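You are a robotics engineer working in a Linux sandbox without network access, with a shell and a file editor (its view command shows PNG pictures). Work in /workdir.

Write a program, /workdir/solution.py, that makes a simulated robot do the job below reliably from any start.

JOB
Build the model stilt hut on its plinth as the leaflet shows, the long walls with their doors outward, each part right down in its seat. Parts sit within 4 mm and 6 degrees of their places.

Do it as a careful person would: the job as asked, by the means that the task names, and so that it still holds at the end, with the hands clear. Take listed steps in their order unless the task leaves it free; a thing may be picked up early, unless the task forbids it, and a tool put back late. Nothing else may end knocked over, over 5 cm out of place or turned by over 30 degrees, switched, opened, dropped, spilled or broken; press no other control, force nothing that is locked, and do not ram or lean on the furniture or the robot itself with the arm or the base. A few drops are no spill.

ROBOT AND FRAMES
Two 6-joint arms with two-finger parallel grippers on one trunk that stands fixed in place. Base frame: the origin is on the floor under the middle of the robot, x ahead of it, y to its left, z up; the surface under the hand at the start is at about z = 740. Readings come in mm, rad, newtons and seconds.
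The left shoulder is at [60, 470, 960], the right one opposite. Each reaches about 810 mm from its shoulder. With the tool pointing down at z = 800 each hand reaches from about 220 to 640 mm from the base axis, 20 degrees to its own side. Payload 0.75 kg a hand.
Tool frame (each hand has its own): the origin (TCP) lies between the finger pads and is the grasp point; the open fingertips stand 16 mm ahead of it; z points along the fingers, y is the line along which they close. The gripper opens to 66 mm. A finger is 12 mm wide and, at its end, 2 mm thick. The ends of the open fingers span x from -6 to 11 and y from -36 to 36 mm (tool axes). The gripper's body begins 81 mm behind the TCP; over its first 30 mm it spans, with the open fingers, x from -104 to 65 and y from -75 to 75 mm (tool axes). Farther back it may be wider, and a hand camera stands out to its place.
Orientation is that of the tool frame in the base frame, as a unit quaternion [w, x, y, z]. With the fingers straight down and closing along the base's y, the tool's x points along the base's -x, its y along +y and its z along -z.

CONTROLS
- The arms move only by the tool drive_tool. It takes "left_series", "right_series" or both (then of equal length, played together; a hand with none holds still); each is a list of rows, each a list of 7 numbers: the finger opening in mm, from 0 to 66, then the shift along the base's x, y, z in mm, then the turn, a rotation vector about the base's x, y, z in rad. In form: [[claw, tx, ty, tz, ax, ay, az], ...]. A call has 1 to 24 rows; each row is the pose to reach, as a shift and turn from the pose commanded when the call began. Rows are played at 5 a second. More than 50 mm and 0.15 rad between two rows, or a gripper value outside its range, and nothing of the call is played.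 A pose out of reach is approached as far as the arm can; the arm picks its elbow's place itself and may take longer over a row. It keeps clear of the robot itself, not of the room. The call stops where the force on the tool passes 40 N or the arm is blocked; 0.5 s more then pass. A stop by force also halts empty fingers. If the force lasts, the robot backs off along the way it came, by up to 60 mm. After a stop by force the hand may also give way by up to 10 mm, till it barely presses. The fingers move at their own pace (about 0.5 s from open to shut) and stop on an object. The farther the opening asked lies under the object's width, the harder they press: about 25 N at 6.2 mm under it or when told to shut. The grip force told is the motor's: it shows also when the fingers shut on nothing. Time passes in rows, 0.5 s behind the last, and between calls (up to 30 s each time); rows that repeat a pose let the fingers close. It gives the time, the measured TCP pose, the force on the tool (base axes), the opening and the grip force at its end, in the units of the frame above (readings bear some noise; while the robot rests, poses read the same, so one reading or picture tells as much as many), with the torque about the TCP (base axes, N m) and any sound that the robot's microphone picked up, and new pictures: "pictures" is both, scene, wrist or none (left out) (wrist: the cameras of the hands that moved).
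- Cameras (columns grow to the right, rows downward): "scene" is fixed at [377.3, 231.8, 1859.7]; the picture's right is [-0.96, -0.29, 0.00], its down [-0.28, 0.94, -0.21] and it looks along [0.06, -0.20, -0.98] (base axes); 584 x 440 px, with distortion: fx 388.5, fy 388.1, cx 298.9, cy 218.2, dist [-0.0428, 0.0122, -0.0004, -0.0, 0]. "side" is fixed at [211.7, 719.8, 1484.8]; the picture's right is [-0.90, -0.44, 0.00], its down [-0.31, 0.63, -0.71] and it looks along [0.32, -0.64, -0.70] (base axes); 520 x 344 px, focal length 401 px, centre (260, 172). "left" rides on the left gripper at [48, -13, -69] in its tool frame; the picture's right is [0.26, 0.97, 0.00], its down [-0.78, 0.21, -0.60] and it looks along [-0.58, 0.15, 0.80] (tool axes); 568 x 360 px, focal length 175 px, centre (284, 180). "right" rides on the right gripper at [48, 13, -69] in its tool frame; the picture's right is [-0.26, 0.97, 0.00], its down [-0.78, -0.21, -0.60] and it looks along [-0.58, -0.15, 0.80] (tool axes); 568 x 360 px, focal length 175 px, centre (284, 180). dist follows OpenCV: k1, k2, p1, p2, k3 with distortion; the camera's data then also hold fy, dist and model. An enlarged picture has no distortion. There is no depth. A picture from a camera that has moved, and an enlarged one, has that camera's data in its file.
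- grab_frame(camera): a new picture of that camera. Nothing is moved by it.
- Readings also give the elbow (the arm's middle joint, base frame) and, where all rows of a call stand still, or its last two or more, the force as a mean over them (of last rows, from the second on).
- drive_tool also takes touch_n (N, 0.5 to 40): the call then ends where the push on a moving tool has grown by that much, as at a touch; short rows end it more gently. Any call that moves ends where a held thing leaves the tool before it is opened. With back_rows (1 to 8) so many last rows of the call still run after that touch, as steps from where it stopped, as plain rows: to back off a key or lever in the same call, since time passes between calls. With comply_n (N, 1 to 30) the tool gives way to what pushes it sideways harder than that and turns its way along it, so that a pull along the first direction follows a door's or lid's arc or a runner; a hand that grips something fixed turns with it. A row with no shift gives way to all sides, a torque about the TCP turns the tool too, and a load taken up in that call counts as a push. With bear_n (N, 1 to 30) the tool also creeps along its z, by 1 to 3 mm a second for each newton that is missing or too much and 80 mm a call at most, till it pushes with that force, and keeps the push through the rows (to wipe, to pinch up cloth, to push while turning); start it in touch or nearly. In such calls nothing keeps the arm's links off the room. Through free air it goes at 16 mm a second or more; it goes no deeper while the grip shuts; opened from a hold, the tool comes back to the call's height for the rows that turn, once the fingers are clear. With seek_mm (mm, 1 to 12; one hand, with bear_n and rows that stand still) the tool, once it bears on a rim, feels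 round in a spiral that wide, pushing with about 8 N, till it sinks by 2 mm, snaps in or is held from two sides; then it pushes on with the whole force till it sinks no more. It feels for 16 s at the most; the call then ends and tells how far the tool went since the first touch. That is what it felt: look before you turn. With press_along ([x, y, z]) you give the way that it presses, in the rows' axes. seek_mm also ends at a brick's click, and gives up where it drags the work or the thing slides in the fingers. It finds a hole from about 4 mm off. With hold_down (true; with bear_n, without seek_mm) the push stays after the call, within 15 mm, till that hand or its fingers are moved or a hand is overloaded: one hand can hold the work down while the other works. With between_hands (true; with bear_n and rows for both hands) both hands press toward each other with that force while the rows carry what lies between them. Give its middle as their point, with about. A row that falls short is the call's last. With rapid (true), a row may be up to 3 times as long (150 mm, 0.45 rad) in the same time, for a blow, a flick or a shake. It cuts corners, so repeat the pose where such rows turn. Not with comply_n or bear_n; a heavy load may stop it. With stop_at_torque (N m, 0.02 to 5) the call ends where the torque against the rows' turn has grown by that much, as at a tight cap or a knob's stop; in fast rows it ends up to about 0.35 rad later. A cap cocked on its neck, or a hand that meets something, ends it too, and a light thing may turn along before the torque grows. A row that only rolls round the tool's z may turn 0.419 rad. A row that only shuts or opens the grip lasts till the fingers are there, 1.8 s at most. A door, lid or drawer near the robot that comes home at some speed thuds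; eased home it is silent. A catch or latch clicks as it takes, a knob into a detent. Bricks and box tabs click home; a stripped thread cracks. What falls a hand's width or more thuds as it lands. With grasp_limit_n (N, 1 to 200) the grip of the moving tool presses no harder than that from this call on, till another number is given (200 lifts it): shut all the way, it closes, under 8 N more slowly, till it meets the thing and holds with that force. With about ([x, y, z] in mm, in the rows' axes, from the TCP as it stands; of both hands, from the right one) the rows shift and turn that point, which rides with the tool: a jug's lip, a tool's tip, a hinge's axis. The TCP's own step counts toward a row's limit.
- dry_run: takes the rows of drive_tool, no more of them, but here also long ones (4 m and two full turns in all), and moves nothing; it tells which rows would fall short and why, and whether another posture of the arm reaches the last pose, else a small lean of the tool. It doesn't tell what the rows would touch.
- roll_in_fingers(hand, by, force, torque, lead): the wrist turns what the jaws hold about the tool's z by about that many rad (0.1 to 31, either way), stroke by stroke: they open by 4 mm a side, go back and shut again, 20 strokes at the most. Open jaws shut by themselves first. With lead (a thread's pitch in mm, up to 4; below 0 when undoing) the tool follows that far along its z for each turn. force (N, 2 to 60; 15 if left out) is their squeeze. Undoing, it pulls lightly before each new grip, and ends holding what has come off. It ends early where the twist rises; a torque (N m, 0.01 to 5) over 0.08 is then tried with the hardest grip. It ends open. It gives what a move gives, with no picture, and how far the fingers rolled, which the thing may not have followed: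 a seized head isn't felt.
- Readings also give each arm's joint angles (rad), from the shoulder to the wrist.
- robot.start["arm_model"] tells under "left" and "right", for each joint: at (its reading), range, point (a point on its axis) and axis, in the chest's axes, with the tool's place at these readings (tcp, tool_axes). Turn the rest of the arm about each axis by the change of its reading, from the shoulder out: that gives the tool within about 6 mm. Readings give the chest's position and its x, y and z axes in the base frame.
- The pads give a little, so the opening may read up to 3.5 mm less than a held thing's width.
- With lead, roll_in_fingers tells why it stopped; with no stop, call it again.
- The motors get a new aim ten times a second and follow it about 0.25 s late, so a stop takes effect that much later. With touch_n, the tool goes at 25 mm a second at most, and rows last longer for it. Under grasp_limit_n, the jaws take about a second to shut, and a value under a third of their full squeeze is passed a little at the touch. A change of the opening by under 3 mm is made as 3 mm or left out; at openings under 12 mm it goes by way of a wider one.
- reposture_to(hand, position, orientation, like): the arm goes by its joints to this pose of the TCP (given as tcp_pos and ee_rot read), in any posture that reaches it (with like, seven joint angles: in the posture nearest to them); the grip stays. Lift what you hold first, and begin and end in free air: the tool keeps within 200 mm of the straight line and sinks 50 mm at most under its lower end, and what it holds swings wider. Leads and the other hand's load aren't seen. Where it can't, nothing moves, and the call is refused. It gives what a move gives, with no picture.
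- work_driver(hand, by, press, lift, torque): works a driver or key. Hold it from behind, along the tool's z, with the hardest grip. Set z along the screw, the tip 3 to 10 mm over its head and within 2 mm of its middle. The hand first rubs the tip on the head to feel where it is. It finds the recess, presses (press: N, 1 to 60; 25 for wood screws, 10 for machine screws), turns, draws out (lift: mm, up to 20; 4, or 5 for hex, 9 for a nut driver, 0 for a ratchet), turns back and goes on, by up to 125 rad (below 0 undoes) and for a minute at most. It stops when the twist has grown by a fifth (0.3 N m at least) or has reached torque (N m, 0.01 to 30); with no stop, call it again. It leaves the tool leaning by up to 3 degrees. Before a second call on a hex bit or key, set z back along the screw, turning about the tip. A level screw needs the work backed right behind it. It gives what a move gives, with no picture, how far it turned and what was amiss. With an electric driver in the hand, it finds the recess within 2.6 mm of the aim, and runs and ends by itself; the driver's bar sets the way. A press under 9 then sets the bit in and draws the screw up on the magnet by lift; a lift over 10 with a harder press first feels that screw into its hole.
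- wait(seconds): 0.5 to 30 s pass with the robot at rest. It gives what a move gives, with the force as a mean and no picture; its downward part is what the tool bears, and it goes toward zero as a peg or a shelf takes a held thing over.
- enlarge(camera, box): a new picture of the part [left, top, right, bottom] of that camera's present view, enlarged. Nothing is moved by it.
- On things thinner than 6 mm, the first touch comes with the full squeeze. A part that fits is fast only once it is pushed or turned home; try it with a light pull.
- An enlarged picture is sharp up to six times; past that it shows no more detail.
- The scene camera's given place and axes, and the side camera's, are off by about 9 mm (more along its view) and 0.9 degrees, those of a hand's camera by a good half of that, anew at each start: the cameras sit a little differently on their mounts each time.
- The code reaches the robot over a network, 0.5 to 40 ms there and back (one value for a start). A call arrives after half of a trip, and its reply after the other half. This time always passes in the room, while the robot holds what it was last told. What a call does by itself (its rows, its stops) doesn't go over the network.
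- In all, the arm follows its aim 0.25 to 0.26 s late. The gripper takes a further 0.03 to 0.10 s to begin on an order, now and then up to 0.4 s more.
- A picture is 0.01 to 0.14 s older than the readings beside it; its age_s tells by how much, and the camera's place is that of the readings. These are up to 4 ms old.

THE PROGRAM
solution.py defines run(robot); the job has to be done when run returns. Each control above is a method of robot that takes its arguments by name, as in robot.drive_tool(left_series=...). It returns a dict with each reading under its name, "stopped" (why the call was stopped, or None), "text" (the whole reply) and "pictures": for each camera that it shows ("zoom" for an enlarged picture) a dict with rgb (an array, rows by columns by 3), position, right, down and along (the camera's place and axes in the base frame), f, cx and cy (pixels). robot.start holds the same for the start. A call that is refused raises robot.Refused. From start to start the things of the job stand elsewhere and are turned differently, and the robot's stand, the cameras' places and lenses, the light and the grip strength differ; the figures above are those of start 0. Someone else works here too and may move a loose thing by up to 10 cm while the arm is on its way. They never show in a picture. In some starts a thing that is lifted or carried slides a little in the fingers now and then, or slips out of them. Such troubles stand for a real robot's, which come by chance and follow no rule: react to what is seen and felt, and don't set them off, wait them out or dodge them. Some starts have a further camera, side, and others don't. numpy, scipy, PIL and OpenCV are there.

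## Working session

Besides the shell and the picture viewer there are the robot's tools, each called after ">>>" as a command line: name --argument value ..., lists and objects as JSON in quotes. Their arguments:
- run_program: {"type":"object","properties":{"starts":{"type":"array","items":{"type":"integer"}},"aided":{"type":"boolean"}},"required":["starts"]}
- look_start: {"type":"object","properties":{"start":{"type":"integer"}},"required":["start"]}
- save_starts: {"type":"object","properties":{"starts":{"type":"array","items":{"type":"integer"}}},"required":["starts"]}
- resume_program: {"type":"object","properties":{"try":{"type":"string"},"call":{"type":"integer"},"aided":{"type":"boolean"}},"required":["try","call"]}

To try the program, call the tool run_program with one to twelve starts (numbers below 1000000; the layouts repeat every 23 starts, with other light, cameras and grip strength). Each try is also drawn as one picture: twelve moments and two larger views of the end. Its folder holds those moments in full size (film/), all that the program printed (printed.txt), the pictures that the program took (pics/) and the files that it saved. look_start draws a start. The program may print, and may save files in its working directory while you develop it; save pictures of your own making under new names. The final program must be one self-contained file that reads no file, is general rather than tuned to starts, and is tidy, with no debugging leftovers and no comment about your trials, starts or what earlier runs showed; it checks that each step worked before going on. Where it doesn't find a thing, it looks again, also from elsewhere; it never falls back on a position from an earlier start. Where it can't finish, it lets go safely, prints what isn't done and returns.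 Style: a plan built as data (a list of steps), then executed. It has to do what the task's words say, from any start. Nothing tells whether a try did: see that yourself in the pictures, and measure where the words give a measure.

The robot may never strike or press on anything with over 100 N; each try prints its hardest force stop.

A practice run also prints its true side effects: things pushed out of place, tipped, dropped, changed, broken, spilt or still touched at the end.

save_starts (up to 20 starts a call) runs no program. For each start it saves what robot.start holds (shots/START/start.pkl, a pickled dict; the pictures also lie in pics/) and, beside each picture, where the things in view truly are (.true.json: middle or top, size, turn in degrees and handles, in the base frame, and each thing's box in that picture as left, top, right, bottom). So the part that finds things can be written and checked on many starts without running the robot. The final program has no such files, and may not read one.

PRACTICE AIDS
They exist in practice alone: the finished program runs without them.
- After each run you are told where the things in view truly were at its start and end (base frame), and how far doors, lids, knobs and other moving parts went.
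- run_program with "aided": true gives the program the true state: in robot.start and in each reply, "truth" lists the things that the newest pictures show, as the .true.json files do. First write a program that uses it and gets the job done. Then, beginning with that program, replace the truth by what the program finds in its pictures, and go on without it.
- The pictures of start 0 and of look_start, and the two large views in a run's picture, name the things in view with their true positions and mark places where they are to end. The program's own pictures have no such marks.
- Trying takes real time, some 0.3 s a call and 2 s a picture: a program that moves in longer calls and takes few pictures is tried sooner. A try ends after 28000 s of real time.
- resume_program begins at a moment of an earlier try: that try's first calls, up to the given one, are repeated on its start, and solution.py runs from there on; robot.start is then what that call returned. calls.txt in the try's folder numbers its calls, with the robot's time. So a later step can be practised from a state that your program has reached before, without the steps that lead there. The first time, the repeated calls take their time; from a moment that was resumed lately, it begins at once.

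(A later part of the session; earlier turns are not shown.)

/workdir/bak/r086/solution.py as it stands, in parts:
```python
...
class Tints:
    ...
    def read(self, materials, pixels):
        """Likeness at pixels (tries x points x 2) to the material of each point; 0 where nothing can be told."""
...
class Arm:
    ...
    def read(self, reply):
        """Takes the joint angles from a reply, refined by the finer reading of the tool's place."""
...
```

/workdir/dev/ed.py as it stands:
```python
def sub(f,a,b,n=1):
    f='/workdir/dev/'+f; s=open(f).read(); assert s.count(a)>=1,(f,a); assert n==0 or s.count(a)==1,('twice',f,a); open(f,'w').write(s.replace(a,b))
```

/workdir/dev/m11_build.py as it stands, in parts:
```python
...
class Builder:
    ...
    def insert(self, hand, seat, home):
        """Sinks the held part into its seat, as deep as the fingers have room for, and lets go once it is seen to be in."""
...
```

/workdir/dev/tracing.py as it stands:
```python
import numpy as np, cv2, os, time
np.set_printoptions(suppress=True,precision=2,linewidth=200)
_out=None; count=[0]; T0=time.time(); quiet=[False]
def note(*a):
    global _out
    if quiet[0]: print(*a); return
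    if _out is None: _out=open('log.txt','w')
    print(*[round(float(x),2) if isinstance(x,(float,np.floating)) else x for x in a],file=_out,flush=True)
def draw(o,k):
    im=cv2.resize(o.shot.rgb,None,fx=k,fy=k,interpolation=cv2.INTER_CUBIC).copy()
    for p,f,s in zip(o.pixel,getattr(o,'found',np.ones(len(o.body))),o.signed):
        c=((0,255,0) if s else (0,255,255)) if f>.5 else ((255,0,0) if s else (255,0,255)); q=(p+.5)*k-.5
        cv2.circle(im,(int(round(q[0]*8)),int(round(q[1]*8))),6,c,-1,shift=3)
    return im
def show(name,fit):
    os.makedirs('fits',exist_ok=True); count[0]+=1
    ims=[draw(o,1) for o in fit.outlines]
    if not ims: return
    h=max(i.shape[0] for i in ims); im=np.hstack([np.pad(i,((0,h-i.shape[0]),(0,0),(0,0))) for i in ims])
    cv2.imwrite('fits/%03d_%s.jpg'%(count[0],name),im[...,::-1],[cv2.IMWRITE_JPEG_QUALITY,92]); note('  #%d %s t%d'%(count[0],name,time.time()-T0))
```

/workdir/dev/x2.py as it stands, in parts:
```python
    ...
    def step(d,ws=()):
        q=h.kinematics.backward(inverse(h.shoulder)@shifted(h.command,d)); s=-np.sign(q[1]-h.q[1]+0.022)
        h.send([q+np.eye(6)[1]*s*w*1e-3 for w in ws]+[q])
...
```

View /workdir/runs/093_start319/film.png

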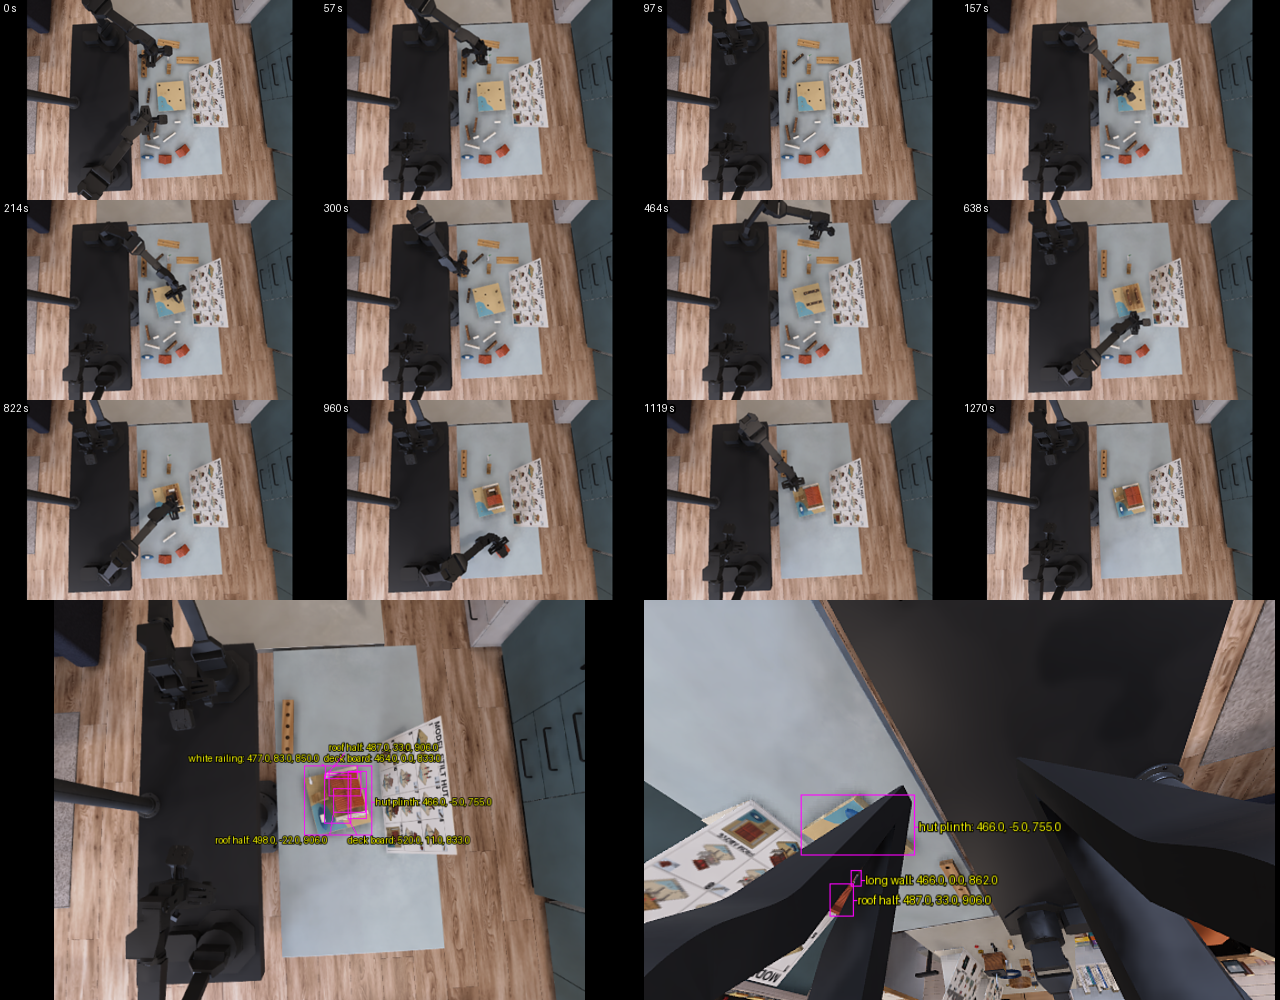

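```bash
cd /workdir; ls; ls dev; cat dev/build.py; grep -n "def carry_out" -A60 dev/m11_build.py
```

```text
bak
dev
mont.py
pics
runs
shots
solution.py
start0
stats.py
v
__pycache__
br2.sh
brief.sh
build.py
cfg.json
collect.py
dbg.py
ed.py
end.py
geo.py
harness.py
head.txt
kin0.py
m10_choose.py
m11_build.py
m1_math.py
m2_solid.py
m3_kit.py
m4_vision.py
m5_find.py
m6_arm.py
m7_site.py
m8_plan.py
m9_hand.py
mon.sh
peek.py
perch.py
plot.py
replay.py
runner.py
runner_backup.py
sum.sh
t1.py
t10.py
t11.py
t12.py
t13.py
t14.py
t15.py
t16.py
t17.py
t18.py
t19.py
t2.py
t20.py
t21.py
t22.py
t23.py
t24.py
t25.py
t26.py
t27.py
t28.py
t29.py
t3.py
t30.py
t31.py
t32.py
t33.py
t34.py
t35.py
t36.py
t37.py
t38.py
t39.py
t4.py
t40.py
t41.py
t42.py
t43.py
t44.py
t45.py
t46.py
t47.py
t48.py
t5.py
t50.py
t51.py
t52.py
t53.py
t54.py
t55.py
t56.py
t6.py
t60.py
t61.py
t62.py
t63.py
t64.py
t65.py
t66.py
t67.py
t68.py
t69.py
t7.py
t70.py
t71.py
t8.py
t9.py
tracing.py
x1.py
x2.py
x3.py
x4.py
zm.py
"concatenates the modules into one self-contained file"
import re,glob,sys
parts=[]
for f in sorted(glob.glob('/workdir/dev/m[0-9]*_*.py'),key=lambda f:int(re.search(r'/m(\d+)_',f).group(1))):
    lines=[l for l in open(f).read().split('\n') if not re.match(r'from m\d+_\w+ import \*',l) and not l.rstrip().endswith('# dev')]
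    parts.append('\n'.join(lines).strip('\n'))
head=open('/workdir/dev/head.txt').read()
open(sys.argv[1] if len(sys.argv)>1 else '/workdir/solution.py','w').write(head+'\n\n\n'.join(parts)+'\n')
432:def carry_out(builder, step):
433-    """Repeats a step till it is done, regrouping after any trouble; tells whether the job can go on."""
434-    troubles, shaken = 0, False
435-    for _ in range(30):
436-        try:
437-            if shaken:
438-                builder.regroup()
439-            shaken, builder.planner.whim = False, 0.3 * troubles
440-            if (step.optional and troubles > 4) or step.act(*step.arguments):
441-                return True
442-        except (Trouble, builder.site.robot.Refused) as trouble:
443-            print(f"{step.title}: {trouble}")
444-            note("TROUBLE", trouble)  # dev
445-            troubles, shaken = troubles + 1, bool(builder.site.named("plinth"))
446-            if troubles > 8:
447-                break
448-    return False
449-
450-
451-def run(robot):
452-    builder = Builder(robot)
453-    plan = make_plan(builder)
454-    for i, step in enumerate(plan):
455-        if not carry_out(builder, step):
456-            carry_out(builder, plan[-1])
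457-            print("Not done:", "; ".join(left.title for left in plan[i:-1] or plan[-1:]))
458-            return
459-    print("The hut is built.")
```

```bash
cd /workdir; cat dev/m11_build.py; cat dev/head.txt
```

```text
from m10_choose import *
# ---------------------------------------------------------------- the job

TOUR = [((380, 300, 960), -30, 0, 0), ((420, 120, 950), -45, 25, 80), ((470, 200, 960), 0, 30, -100),
        ((400, 60, 950), -80, 30, 0), ((450, 250, 950), -20, 20, 160)]
SEARCH = [((480, 260, 960), 0, 0, 0), ((480, 260, 960), -90, 0, 0), ((400, 330, 960), 90, 0, 0), ((330, 230, 1000), -40, 0, 180),
          ((470, 60, 1000), -60, 25, 90)]
TALLEST = TABLE_Z + 125
UNWEDGED = 7.5  # how much higher a fingertip stays over the gap between two parts, lest it sticks in it


class Builder:
    def __init__(self, robot):
        self.site = Site(robot)
        self.hands = [Hand(self.site, name) for name in ("left", "right")]
        self.planner, self.stages = Planner(self.site, self.hands), leaflet_stages()
        self.seats, self.hauled = [seat for stage in self.stages for seat in stage], np.eye(4)
        self.laid = self.vain_searches = 0

    def use(self, hand):
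        for other in self.hands:
            if other is not hand:
                other.park()
        return hand

    @property
    def loose(self):
        return [part for part in self.site.named(*KIT) if part.parent is not self.site.plinth]

    # ---- finding out where things are

    def survey(self):
        for hand in self.hands:
            hand.repost(hand.joints(hand.parking))
        self.site.things.clear()
        self.site.first_survey()
        return True

    def calibrate(self, hand):
        self.use(hand).travel(hand.aimed((400, 330, 1000), -20, 0, 0))
        sightings = 0
        for opening in (30, WIDEST):
            hand.set_opening(opening)
            self.site.sight_fingers(hand)
        for view in TOUR:
            hand.travel(hand.aimed(*view))
            sightings += self.site.sight_room(hand)
        return sightings >= 3

    def go_to_see(self, part):
        """Takes a hand to where its camera has a good and new view of a part; tells which, if any."""
        def worth(option):
            hand, tool = option
            camera = Frame(tool @ hand.camera.local)
            shown = Outline(Shot(self.site.lenses[hand.name], camera), [part], self.site.things).weight.sum()
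            return shown * min(norm(camera.world[:3, 3] - hand.camera.world[:3, 3]), 70)

        top = np.r_[part.middle[:2], max(part.corners[:, 2].max() + 30, TALLEST)]
        hand, tool = max(self.planner.pointings(top, (0, 40, 90, 150), 50, 10), key=worth, default=(None, None))
        if hand:
            self.use(hand).travel(tool, 50)
        return hand

    def examine(self):
        """Takes a close look at the doubtful parts and sets aside those that aren't clearly there."""
        for part in [part for part in self.loose if not part.sure]:
            hand = self.go_to_see(part)
            note("== examine", part.name, part.world[:3, 3])  # dev
            least = 0.62 if abs(part.world[2] - STANDING[2]).max() < 0.01 else 0.72
            if not (hand and hand.behold(part, part.middle, 5.0) and part.support > least):
                note("  refuted")  # dev
                self.site.forget(part)
                self.site.refuted.append(part)

    def take_stock(self):
        """Brings the map up to date: from above and then, for what that doesn't show, with the hands' cameras."""
        site = self.site
        self.use(None)
        tints = site.panorama("scene", site.scene)
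        site.follow_plinth(tints)
        site.check(tints)
        site.suspects = [thing for thing in site.suspects if thing.parent is site.plinth]
        for _ in range(3):
            site.complete(tints)
            refuted = len(site.refuted)
            self.examine()
            if len(site.refuted) == refuted:
                break
        for hand, view in itertools.product(self.hands, SEARCH) if self.vain_searches < 3 else ():
            if not site.whole:
                tool = hand.aimed(*view)
                self.use(hand).travel(lifted(hand, tool, max(hand.intrusion(hand.relief(), tool[None], 12, WIDEST)[0] + 30, 0)), WIDEST)
                note("== search", hand.name, view)  # dev
                if site.sight_room(hand):
                    site.complete(site.panorama(hand.name, Frame(hand.camera.world)), hand.fingers)
                    self.examine()
        site.reinstate()
        self.vain_searches = 0 if site.whole else self.vain_searches + 1

    def empty_hands(self):
        for hand in self.hands:
            hand.set_squeeze(FIRM)
            hand.relax()
            if hand.held:
                hand.feel_down(self.planner.refuge(hand))
            elif hand.opening < hand.width - 2:
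                hand.set_opening(hand.width + 8)

    def regroup(self):
        self.empty_hands()
        self.take_stock()

    def find_parts(self):
        self.take_stock()
        return True

    # ---- moving the plinth

    @property
    def origin(self):
        """Where the plinth would stand had the robot not moved it."""
        return self.site.plinth.world @ inverse(self.hauled)

    def clearances(self, rooms, but=()):
        """Carries that take loose parts out of these rooms."""
        parts = [part for part in self.loose if part.parent is None and part not in but and any(common_area(part, room) for room in rooms)]
        parts.sort(key=lambda part: min(norm(part.middle - room.middle) for room in rooms))
        return (self.planner.aside(part, rooms) for part in parts)

    def slide_plinth(self, hand, point, shift, gap=0.0):
        """Takes a point of the plinth along with a hand that is at it, or so far from it, and keeps count of how far it has gone."""
        plinth, way = self.site.plinth, unit(shift)
        origin, before, start = self.origin, plinth.world, hand.hand.world[:3, 3] + gap * way
        try:
            hand.haul(shift + gap * way)
        finally:
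            plinth.local = dragged(before, point, (hand.hand.world[:3, 3] - start) * (1, 1, 0))
            self.hauled = inverse(origin) @ plinth.world
        if gap:
            hand.move(shifted(hand.hand.world, -gap * way), learn=False)
        hand.let_go(plinth)
        self.take_stock()
        self.hauled = inverse(origin) @ plinth.world
        note("  hauled", gap_between(self.origin, plinth.world) * [1, 1, 1, 57, 57, 57])  # dev

    def drag(self, haul):
        note("== HAUL", haul.hand.name, "cost", haul.cost, "tilt", lean_of(-haul.grasp) / DEG, *haul.place, haul.part.world[:3, 3], yaw_of(haul.part.world) / DEG)  # dev
        self.use(haul.hand).close_on(haul.part, haul.grasp, haul.width, 7.0)
        self.slide_plinth(haul.hand, *haul.place)

    def shove(self, push):
        note("== PUSH", push.hand.name, "cost", push.cost, "tilt", lean_of(-push.grasp) / DEG, push.place)  # dev
        self.use(push.hand).get_beside(push.part, shifted(push.grasp, -8 * unit(push.place @ push.part.world[:3, :3])), WIDEST)
        self.slide_plinth(push.hand, np.zeros(3), push.place, 8.0)

    def draw_plinth_near(self):
        haul = self.planner.nearer(self.origin, self.in_order(self.stages))
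        if np.isinf(haul.cost):
            return True
        carries = list(self.clearances(self.planner.swept(*haul.place)))
        if not carries:
            self.drag(haul)
        elif np.isfinite(cheapest(carries).cost):
            self.make(cheapest(carries))
        else:
            raise Trouble("there is no room to draw the plinth nearer")
        return False

    def lay_ready(self):
        """Moves a part early if the hut would later be in the way of taking it or passing it on; tells whether none is left."""
        for seat, parts, things, cost in self.planner.awkward_seats(self.in_order(self.stages))[:4 * (self.laid < 5)]:
            at_once, by_plinth = (cheapest(carries) for carries in zip(*(self.planner.ready(seat, part, things) for part in parts)))
            note("== ready", seat.label, cost, at_once.cost, by_plinth.cost)  # dev
            if min(at_once.cost, by_plinth.cost + RELAY_COST) < cost - 1:
                self.laid += 1
                if at_once.cost > by_plinth.cost + RELAY_COST:
                    self.make(by_plinth)
                    at_once = self.planner.ready(seat, by_plinth.part, things)[0]
                if np.isfinite(at_once.cost):
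                    self.make(at_once)
                return False
        return True

    def return_plinth(self):
        if in_place(self.origin, self.site.plinth.world, 0.94):
            return True
        push = self.planner.homeward(self.origin)
        if np.isinf(push.cost):
            raise Trouble("the plinth can't be taken back")
        self.shove(push)
        return False

    # ---- seating parts

    def guided(self, seat, variant):
        """A seat's place, shifted and turned as the parts that guide it are seen to stand."""
        if not seat.guides:
            return self.site.plinth.world @ variant
        given = np.array([(x, y, variant[2, 3] + seat.depth) for _, (x, y) in seat.guides])
        seen = np.array([apply(guide.part.local @ inverse(guide.part.home), point) for (guide, _), point in zip(seat.guides, given)])
        turn = rot_z(math.asin(np.cross(unit(given[1] - given[0]), unit(seen[1] - seen[0]))[2]))
        return self.site.plinth.world @ pose((seen.mean(0) - turn @ given.mean(0)) * (1, 1, 0), turn) @ variant

    def canted(self, hand, seat, variant):
        """A variant of a seat, canted as far as its pegs allow if that keeps a fingertip farther off the part beside it."""
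        options = variant @ np.array([pose(0 * UP, rot((way * seat.cant, 0, 0))) for way in (0, -1, 1)])
        costs, lifts = hand.room_at(hand.holding(self.site.plinth.world @ options), seat.depth + 8, seat.spare)
        return options[np.where(np.isfinite(costs), lifts - (1, 0, 0), np.inf).argmin()]

    def gauge(self, hand, seat, variant, feet, play):
        """Looks how high over its place the held part stands; infinitely high if it is out of line or has pushed others out of line."""
        undisturbed = hand.agreement
        hand.check_hold((0.3, 0.5), play)
        seen = apply(inverse(self.guided(seat, variant)) @ hand.held.world, feet)
        note("  gauge", (seen - feet).round(1).tolist(), undisturbed - hand.agreement)  # dev
        return seen[:, 2].max() if (np.r_[abs(seen - feet)[:, :2].max(), undisturbed - hand.agreement] < seat.leeway).all() else np.inf

    def insert(self, hand, seat, home):
        """Sinks the held part into its seat, as deep as the fingers have room for, and lets go once it is seen to be in."""
        part, opening, variant = hand.held, Opening(seat), self.canted(hand, seat, home)
        feet = np.array([apply(inverse(variant), (x, y, variant[2, 3])) for _, (x, y) in seat.guides] or [(0, 0, 0)])
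        mouth = lambda: raised(self.guided(seat, variant), seat.depth)
        for _ in range(5):
            hand.bring(mouth())
            least = hand.headroom(self.guided(seat, variant), seat.depth + 8, seat.spare)
            lift = max(min(least + UNWEDGED, seat.spare) if least > 2 else least, seat.slide)
            hand.align(mouth, feet, 0.8)
            hand.set_squeeze(SOFT if seat.tippy else FIRM)
            place, stop = self.guided(seat, variant), opening.inside if seat.tippy or lift > opening.inside - 2 else lift
            felt = hand.peck(place, feet, opening)
            if felt < opening.inside + 1.5 and stop < opening.inside:
                if not seat.slotted or self.gauge(hand, seat, variant, feet, (3, 12)) < opening.inside + 3:
                    felt = hand.sink(raised(self.guided(seat, variant) @ pose(opening.likeliest()), lift), feet, 1.5 * (lift == 0)) + lift
            seen = self.gauge(hand, seat, variant, feet, (2, 4))
            note("  rests", felt, "seen", seen, "least", least, "lift", lift)  # dev
            too_deep = least > 2 and felt < min(least + 1, lift - 2)
            if max(felt, seen) < max(stop + 2, 0.5 * seat.depth) and not too_deep:
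                break
            hand.rise(seat.depth - felt + 10)
            hand.set_squeeze(FIRM)
        else:
            raise Trouble(f"the {seat.label} doesn't go in")
        if seat.tippy:
            hand.sink(raised(place @ pose(opening.likeliest()), lift), feet, 0.0, seat.push)
        hand.release()
        self.occupy(seat, part, home)
        self.settle(hand, seat)

    def burdens(self, seat):
        """The filled seats whose parts are guided by this one's or lie over it."""
        return [other for other in self.seats if other.part and (
            seat in dict(other.guides) or other.place[2, 3] > seat.place[2, 3] and common_area(seat.part, other.part) > 400)]

    def unseat(self, seat):
        """Takes the part of a seat, and those on it, for loose ones again."""
        while self.burdens(seat):
            self.unseat(self.burdens(seat)[0])
        seat.part.attach(None)
        seat.part.sure, seat.part = False, None

    def judge(self, hand, seat):
        """Looks at a seated part: how far it is off sideways and how far it stands proud, as shares of what may be."""
        part = seat.part
        part.local = part.home
        support = part.support = hand.look(part.middle, part, spread(0.7, 0.7, 1, 1), spread(1, 1.5, 6, 4), spread(5, 8, 8, 10))
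        off = abs(twist_between(part.home, part.local)) / (2.2, 2.2, 1.8, 3 * DEG, 3 * DEG, 3 * DEG)
        off[5] *= part.name != "stilt"
        note("  seated", support, twist_between(part.home, part.local) * [1, 1, 1, 57, 57, 57])  # dev
        return (off[[0, 1, 5]].max(), off[2:5].max()) if support > (0.66 if seat.tippy else 0.45) else (np.inf, np.inf)

    def trace(self, hand, seat):
        """Finds out which way a part leans that has toppled at its seat."""
        part = seat.part
        best = part.support, part.local
        for axis, angle in itertools.product(np.eye(3)[:2], (-45, 45, -22, 22)):
            if best[0] < 0.8:
                part.local = raised(part.home, min(seat.depth, 6)) @ pose((0, 0, 0), rot(angle * DEG * axis))
                support = hand.look(part.middle, part, spread(3, 5, 3, 8))
                note("  trace", axis, angle, support, twist_between(part.home, part.local) * [1, 1, 1, 57, 57, 57])  # dev
                best = max(best, (support, part.local), key=lambda item: item[0])
        part.local, part.tumbled = best[1], lean_of(best[1]) > 10 * DEG

    def right(self, seat):
        """Pushes a part upright that leans at its seat; tells with which hand, if any."""
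        part, home = seat.part, seat.part.home
        stroke = self.planner.righting(part) if part.tumbled and seat.tippy else NO_CARRY
        if stroke.hand:
            note("== RIGHT", stroke.hand.name, "cost", stroke.cost, stroke.place, stroke.grasp[:3, 3])  # dev
            seat.part = None
            part.attach(None)
            self.use(stroke.hand).get_beside(part, stroke.grasp, stroke.width)
            stroke.hand.sweep(stroke.place)
            self.occupy(seat, part, home)
        return stroke.hand

    def occupy(self, seat, part, variant):
        part.parent, part.local, part.home, part.tumbled, seat.part = self.site.plinth, variant, variant, False, part

    def settle(self, hand, seat, tries=2):
        """Makes sure, from a second side if in doubt, that a part is right down in its seat; gets it home or takes it for loose."""
        part = seat.part
        for leniency, second in ((1.0, False), (1.2, True), (1.4, False), (1.6, True)):
            if second:
                hand = self.go_to_see(part) or hand
            sideways, proud = self.judge(hand, seat)
            if max(sideways, proud) < leniency and (part.support > 0.6 or leniency > 1):
                return
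            if leniency == 1.2 and sideways < 1.6 and not seat.tippy:
                top = apply(part.world, (0, 0, seat.top))
                for hand, tool in self.planner.pointings(top + 5 * UP, (0,), 0, 20)[:1]:
                    self.use(hand).press(part, inverse(part.world) @ raised(tool, -5))
        if part.vote > -0.3:
            self.trace(hand, seat)
            if tries and (hand := self.right(seat)):
                return self.settle(hand, seat, tries - 1)
        self.unseat(seat)
        raise Trouble(f"the {seat.label} isn't right in its seat")

    def follow_up(self):
        """Sees to the things that a look has found amiss."""
        site = self.site
        if any(thing.parent is not site.plinth for thing in site.suspects if thing in site.things):
            note("== suspects", [thing.name for thing in site.suspects])  # dev
            self.take_stock()
        for seat in self.seats[::-1]:
            if seat.part in site.suspects:
                note("== suspect", seat.label)  # dev
                self.verify(seat)
        site.suspects.clear()

    def verify(self, seat):
        """Goes to look at a seated part; one that lies under others only has to be there."""
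        hand = self.go_to_see(seat.part)
        if hand and not self.burdens(seat):
            self.settle(hand, seat)
        elif hand and np.isinf(self.judge(hand, seat)[0]) and seat.part.vote < -0.3:
            self.unseat(seat)
            raise Trouble(f"the {seat.label} has left its seat")

    def in_order(self, stages):
        """The empty seats of these steps of the leaflet, the farther ones of each first."""
        return [seat for stage in stages for seat in sorted(stage, key=lambda seat: -(self.site.plinth.world @ seat.place)[0, 3]) if not seat.part]

    def due(self):
        """The empty seats of the leaflet's first unfinished step, the parts for them, and the parts that lie on other things."""
        seats = next(seats for stage in self.stages if (seats := self.in_order([stage])))
        litter = [part for part in self.loose if part.parent is None and part.corners[:, 2].min() > TABLE_Z + 8
                  or common_area(part, self.site.plinth) > 150]
        return seats, [part for part in self.loose if part.name in {seat.kind for seat in seats}], sorted(litter, key=lambda part: -part.middle[2])

    def rake(self):
        """Strokes a part that is due, but can't be carried off, to where there is more room; tells whether there was one."""
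        _, wanted, litter = self.due()
        stroke = cheapest(self.planner.stroke(part) for part in litter + wanted if part.parent is None and not self.planner.aside(part).hand)
        if stroke.hand:
            note("== RAKE", stroke.part.name, stroke.hand.name, "cost", stroke.cost, stroke.place)  # dev
            self.use(stroke.hand).get_beside(stroke.part, stroke.grasp, stroke.width)
            stroke.hand.sweep(stroke.place)
            self.site.forget(stroke.part)
            self.take_stock()
        return stroke.hand is not None

    def next_carry(self):
        """The carry that best furthers the leaflet's first unfinished step; what lies on other things goes first."""
        planner, loose, (seats, wanted, litter) = self.planner, self.loose, self.due()
        fitting = lambda seat, parts: [part for part in parts if part.name == seat.kind]
        hemmed = [part for part in wanted if not planner.takes(part, STANDING, self.hands[0].relief(part), False)]
        around = lambda parts: [Body("room", CLEARING, upright(*part.middle[:2], TABLE_Z)) for part in parts]
        options = itertools.chain(
            (planner.toward(seat, litter) for seat in seats if len(litter) == 1 and fitting(seat, litter)),
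            (planner.aside(part) for part in litter),
            (planner.toward(seat, fitting(seat, loose)) for seat in seats),
            self.clearances(around(hemmed), wanted), self.clearances([HANDOVER] + around(wanted), wanted))
        return next((carry for carry in options if np.isfinite(carry.cost)), NO_CARRY)

    def make(self, carry):
        hand = self.use(carry.hand)
        note("==", carry.seat.label if carry.seat else "RELAY " + carry.part.name, hand.name, "cost", carry.cost, "tilt", lean_of(-carry.grasp) / DEG, "at", carry.grasp[:3, 3], "" if np.allclose(carry.grasp, carry.entry) else "LEANED", "" if lean_of(carry.part.world) < 0.1 else "FROM %d TO %d" % (lean_of(carry.part.world) / DEG, lean_of(carry.place) / DEG), "t", max(h.reply["t"] for h in self.hands))  # dev
        hand.pick(carry.part, carry.grasp, carry.entry, carry.width)
        if carry.seat:
            self.insert(hand, carry.seat, carry.place)
        else:
            hand.put_down(carry.place, carry.tilt)

    def build(self, count):
        """Makes one carry toward having so many parts in their seats; tells whether they are."""
        seated = lambda: sum(seat.part is not None for seat in self.seats) >= count
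        self.follow_up()
        if not seated():
            carry = self.next_carry()
            if carry.hand:
                self.make(carry)
            elif not self.rake() and self.draw_plinth_near():
                for part in self.due()[1]:
                    part.sure = False
                raise Trouble(f"no part can be brought to the place of the {self.in_order(self.stages)[0].label}")
        self.follow_up()
        return seated()

    def inspect(self):
        """Looks once more at all that lies on top; tells whether the hut is whole."""
        if not self.build(len(self.seats)):
            return False
        for seat in self.seats:
            if not self.burdens(seat):
                note("== inspect", seat.label)  # dev
                self.verify(seat)
        self.follow_up()
        return True

    def finish(self):
        self.empty_hands()
        self.use(None)
        return True


Step = collections.namedtuple("Step", "title act arguments optional", defaults=[(), False])


def make_plan(builder):
    """The steps of the job; each one's act tells whether it is done, and is repeated till it is."""
    plan = [Step("look over the table", builder.survey)]
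    plan += [Step(f"find out where the {hand.name} hand truly is", builder.calibrate, (hand,)) for hand in builder.hands]
    plan += [Step("find all the parts", builder.find_parts),
             Step("draw the plinth within reach", builder.draw_plinth_near, optional=True),
             Step("lay awkward parts ready", builder.lay_ready, optional=True)]
    plan += [Step(f"seat part {i + 1} ({seat.kind})", builder.build, (i + 1,)) for i, seat in enumerate(builder.seats)]
    return plan + [Step("put the plinth back", builder.return_plinth), Step("inspect the hut", builder.inspect),
                   Step("take the hands clear", builder.finish)]


def carry_out(builder, step):
    """Repeats a step till it is done, regrouping after any trouble; tells whether the job can go on."""
    troubles, shaken = 0, False
    for _ in range(30):
        try:
            if shaken:
                builder.regroup()
            shaken, builder.planner.whim = False, 0.3 * troubles
            if (step.optional and troubles > 4) or step.act(*step.arguments):
                return True
        except (Trouble, builder.site.robot.Refused) as trouble:
            print(f"{step.title}: {trouble}")
            note("TROUBLE", trouble)  # dev
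            troubles, shaken = troubles + 1, bool(builder.site.named("plinth"))
            if troubles > 8:
                break
    return False


def run(robot):
    builder = Builder(robot)
    plan = make_plan(builder)
    for i, step in enumerate(plan):
        if not carry_out(builder, step):
            carry_out(builder, plan[-1])
            print("Not done:", "; ".join(left.title for left in plan[i:-1] or plan[-1:]))
            return
    print("The hut is built.")
"""Builds the model stilt hut on its plinth, in the order of the leaflet.

The kit's shapes are fitted to the pictures, which gives a map of the table, the true poses of the hands and the way
a part sits in the fingers. The plan (make_plan) is a list of steps. Each step checks its own result and, after any
trouble, is begun again from a fresh look at the table.
"""
```

```bash
cd /workdir; python3 - <<'E'
import sys; sys.path.insert(0,'dev')
from ed import sub
sub('m11_build.py','''        except (Trouble, builder.site.robot.Refused) as trouble:
            print(f"{step.title}: {trouble}")
            note("TROUBLE", trouble)  # dev
''','''        except Exception as trouble:
            print(f"{step.title}: {trouble if isinstance(trouble, Trouble) else repr(trouble)}")
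            note("TROUBLE", trouble, "" if isinstance(trouble, Trouble) else __import__("traceback").format_exc())  # dev
''')
E
python3 dev/build.py; wc solution.py; grep -n "note(\|show(\|# dev\|open(\|pickle\|truth\|import " solution.py; python3 -m pyflakes solution.py 2>&1 | head; python3 -c "
import ast;ast.parse(open('solution.py').read());import solution;print('ok')"; mkdir -p bak/r094; cp dev/m*.py solution.py bak/r094/; grep -n "#" solution.py | head -80
```

```text
  2986  19597 161962 solution.py
7:import collections
8:import functools
9:import itertools
10:import math
12:import cv2
13:import numpy as np
14:from scipy.spatial import ConvexHull
15:from scipy.spatial.transform import Rotation
1197:        self.truth = Calibration(self.kinematics, self.shoulder, mount)
1218:        self.hand.local, self.camera.local = self.truth.tool(self.q) @ self.bias, self.truth.mount
1223:        return self.truth.joints(tools @ inverse(self.bias))
1265:        now, slope = self.hand.world, self.kinematics.jacobian(self.q + self.truth.zero)
1512:        free = {arm.camera: arm.truth.doubt(None) + spread(0.3, 0.1)}
1516:            arm.truth.learn(None, *fit.evidence(arm.camera, spread(0.15, 0.1)))
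1523:        things, doubt = [thing for thing in self.things if thing.name != "leaflet"], arm.truth.doubt(arm.q) + spread(1, 0.3)
1534:            arm.truth.learn(arm.q, *best[1])
1576:    wrist, lift = tools[:, :3, 3] - HAND_LENGTH * tools[:, :3, 2], arm.truth.joints(tools)[:, 1:2]
1590:    q = arm.truth.joints(tools) + arm.truth.zero
1607:    wrist = tool[:3, 3] - HAND_LENGTH * tool[:3, 2] - arm.truth.shoulder[:3, 3]
1849:            tools = np.array([self.truth.tool(q) for q in np.linspace(first[-1], last[-1], 2 * len(across))])
1991:            self.truth.learn(self.q, self.camera.world, fit.covariance(self.hand) + spread(0.7, 0.15))
1992:            self.bias = inverse(self.truth.tool(self.q)) @ seen
python3.13: No module named pyflakes
ok
17:# ---------------------------------------------------------------- poses
141:# ---------------------------------------------------------------- shapes
258:# ---------------------------------------------------------------- the kit (mm; each part stands on z = 0)
481:# ---------------------------------------------------------------- fitting shapes to pictures
771:# ---------------------------------------------------------------- finding things in a picture
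1035:# ---------------------------------------------------------------- one arm
1286:# ---------------------------------------------------------------- what stands where
1539:# ---------------------------------------------------------------- room for the hand
1629:# ---------------------------------------------------------------- grasps
1761:# ---------------------------------------------------------------- what one hand can do
1825:    # ---- moving
1950:    # ---- looking
2027:    # ---- taking and putting
2182:# ---------------------------------------------------------------- choosing how to carry a part
2475:    # ---- the plinth's place
2547:# ---------------------------------------------------------------- the job
2554:UNWEDGED = 7.5  # how much higher a fingertip stays over the gap between two parts, lest it sticks in it
2575:    # ---- finding out where things are
2659:    # ---- moving the plinth
2731:    # ---- seating parts
```

```bash
cd /workdir; grep -n "\.calibration\|\.actual" dev/m*.py dev/runner.py dev/tracing.py | head; grep -ln "\.truth" dev/*.py; sed -i 's/\.truth\b/.actual/g' dev/m*.py; grep -n "truth" dev/m*.py dev/runner.py dev/tracing.py dev/dbg.py dev/harness.py
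```

```text
dev/harness.py
dev/m6_arm.py
dev/m7_site.py
dev/m8_plan.py
dev/m9_hand.py
dev/t32.py
dev/x2.py
dev/runner.py:9:        t=robot.grab_frame(camera=cfg['probe']); t=robot.grab_frame(camera='scene')['truth']; t=t['things'] if isinstance(t,dict) else t
dev/harness.py:22:    def __init__(s,robot,n=0): s._r=robot; s.n=n; s.start=robot.start; s.Refused=robot.Refused; s.truth=robot.start.get('truth')
dev/harness.py:27:            s.n+=1; r=spoil(s,k,f,a) or f(**a); record(s,k,a,r); s.truth=r.get('truth',s.truth)
```

```bash
cd /workdir; grep -n "truth" dev/harness.py | cut -c1-250; python3 dev/build.py; grep -c truth solution.py; grep -n "\.actual" solution.py; python3 -c "import solution;print('ok')"; cp dev/m*.py solution.py bak/r094/; md5sum solution.py
```

```text
22:    def __init__(s,robot,n=0): s._r=robot; s.n=n; s.start=robot.start; s.Refused=robot.Refused; s.truth=robot.start.get('truth')
27:            s.n+=1; r=spoil(s,k,f,a) or f(**a); record(s,k,a,r); s.truth=r.get('truth',s.truth)
0
1197:        self.actual = Calibration(self.kinematics, self.shoulder, mount)
1218:        self.hand.local, self.camera.local = self.actual.tool(self.q) @ self.bias, self.actual.mount
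1223:        return self.actual.joints(tools @ inverse(self.bias))
1265:        now, slope = self.hand.world, self.kinematics.jacobian(self.q + self.actual.zero)
1512:        free = {arm.camera: arm.actual.doubt(None) + spread(0.3, 0.1)}
1516:            arm.actual.learn(None, *fit.evidence(arm.camera, spread(0.15, 0.1)))
1523:        things, doubt = [thing for thing in self.things if thing.name != "leaflet"], arm.actual.doubt(arm.q) + spread(1, 0.3)
1534:            arm.actual.learn(arm.q, *best[1])
1576:    wrist, lift = tools[:, :3, 3] - HAND_LENGTH * tools[:, :3, 2], arm.actual.joints(tools)[:, 1:2]
1590:    q = arm.actual.joints(tools) + arm.actual.zero
1607:    wrist = tool[:3, 3] - HAND_LENGTH * tool[:3, 2] - arm.actual.shoulder[:3, 3]
1849:            tools = np.array([self.actual.tool(q) for q in np.linspace(first[-1], last[-1], 2 * len(across))])
1991:            self.actual.learn(self.q, self.camera.world, fit.covariance(self.hand) + spread(0.7, 0.15))
1992:            self.bias = inverse(self.actual.tool(self.q)) @ seen
ok
45a303bd753dae095430aa412dcf9de9  solution.py
```

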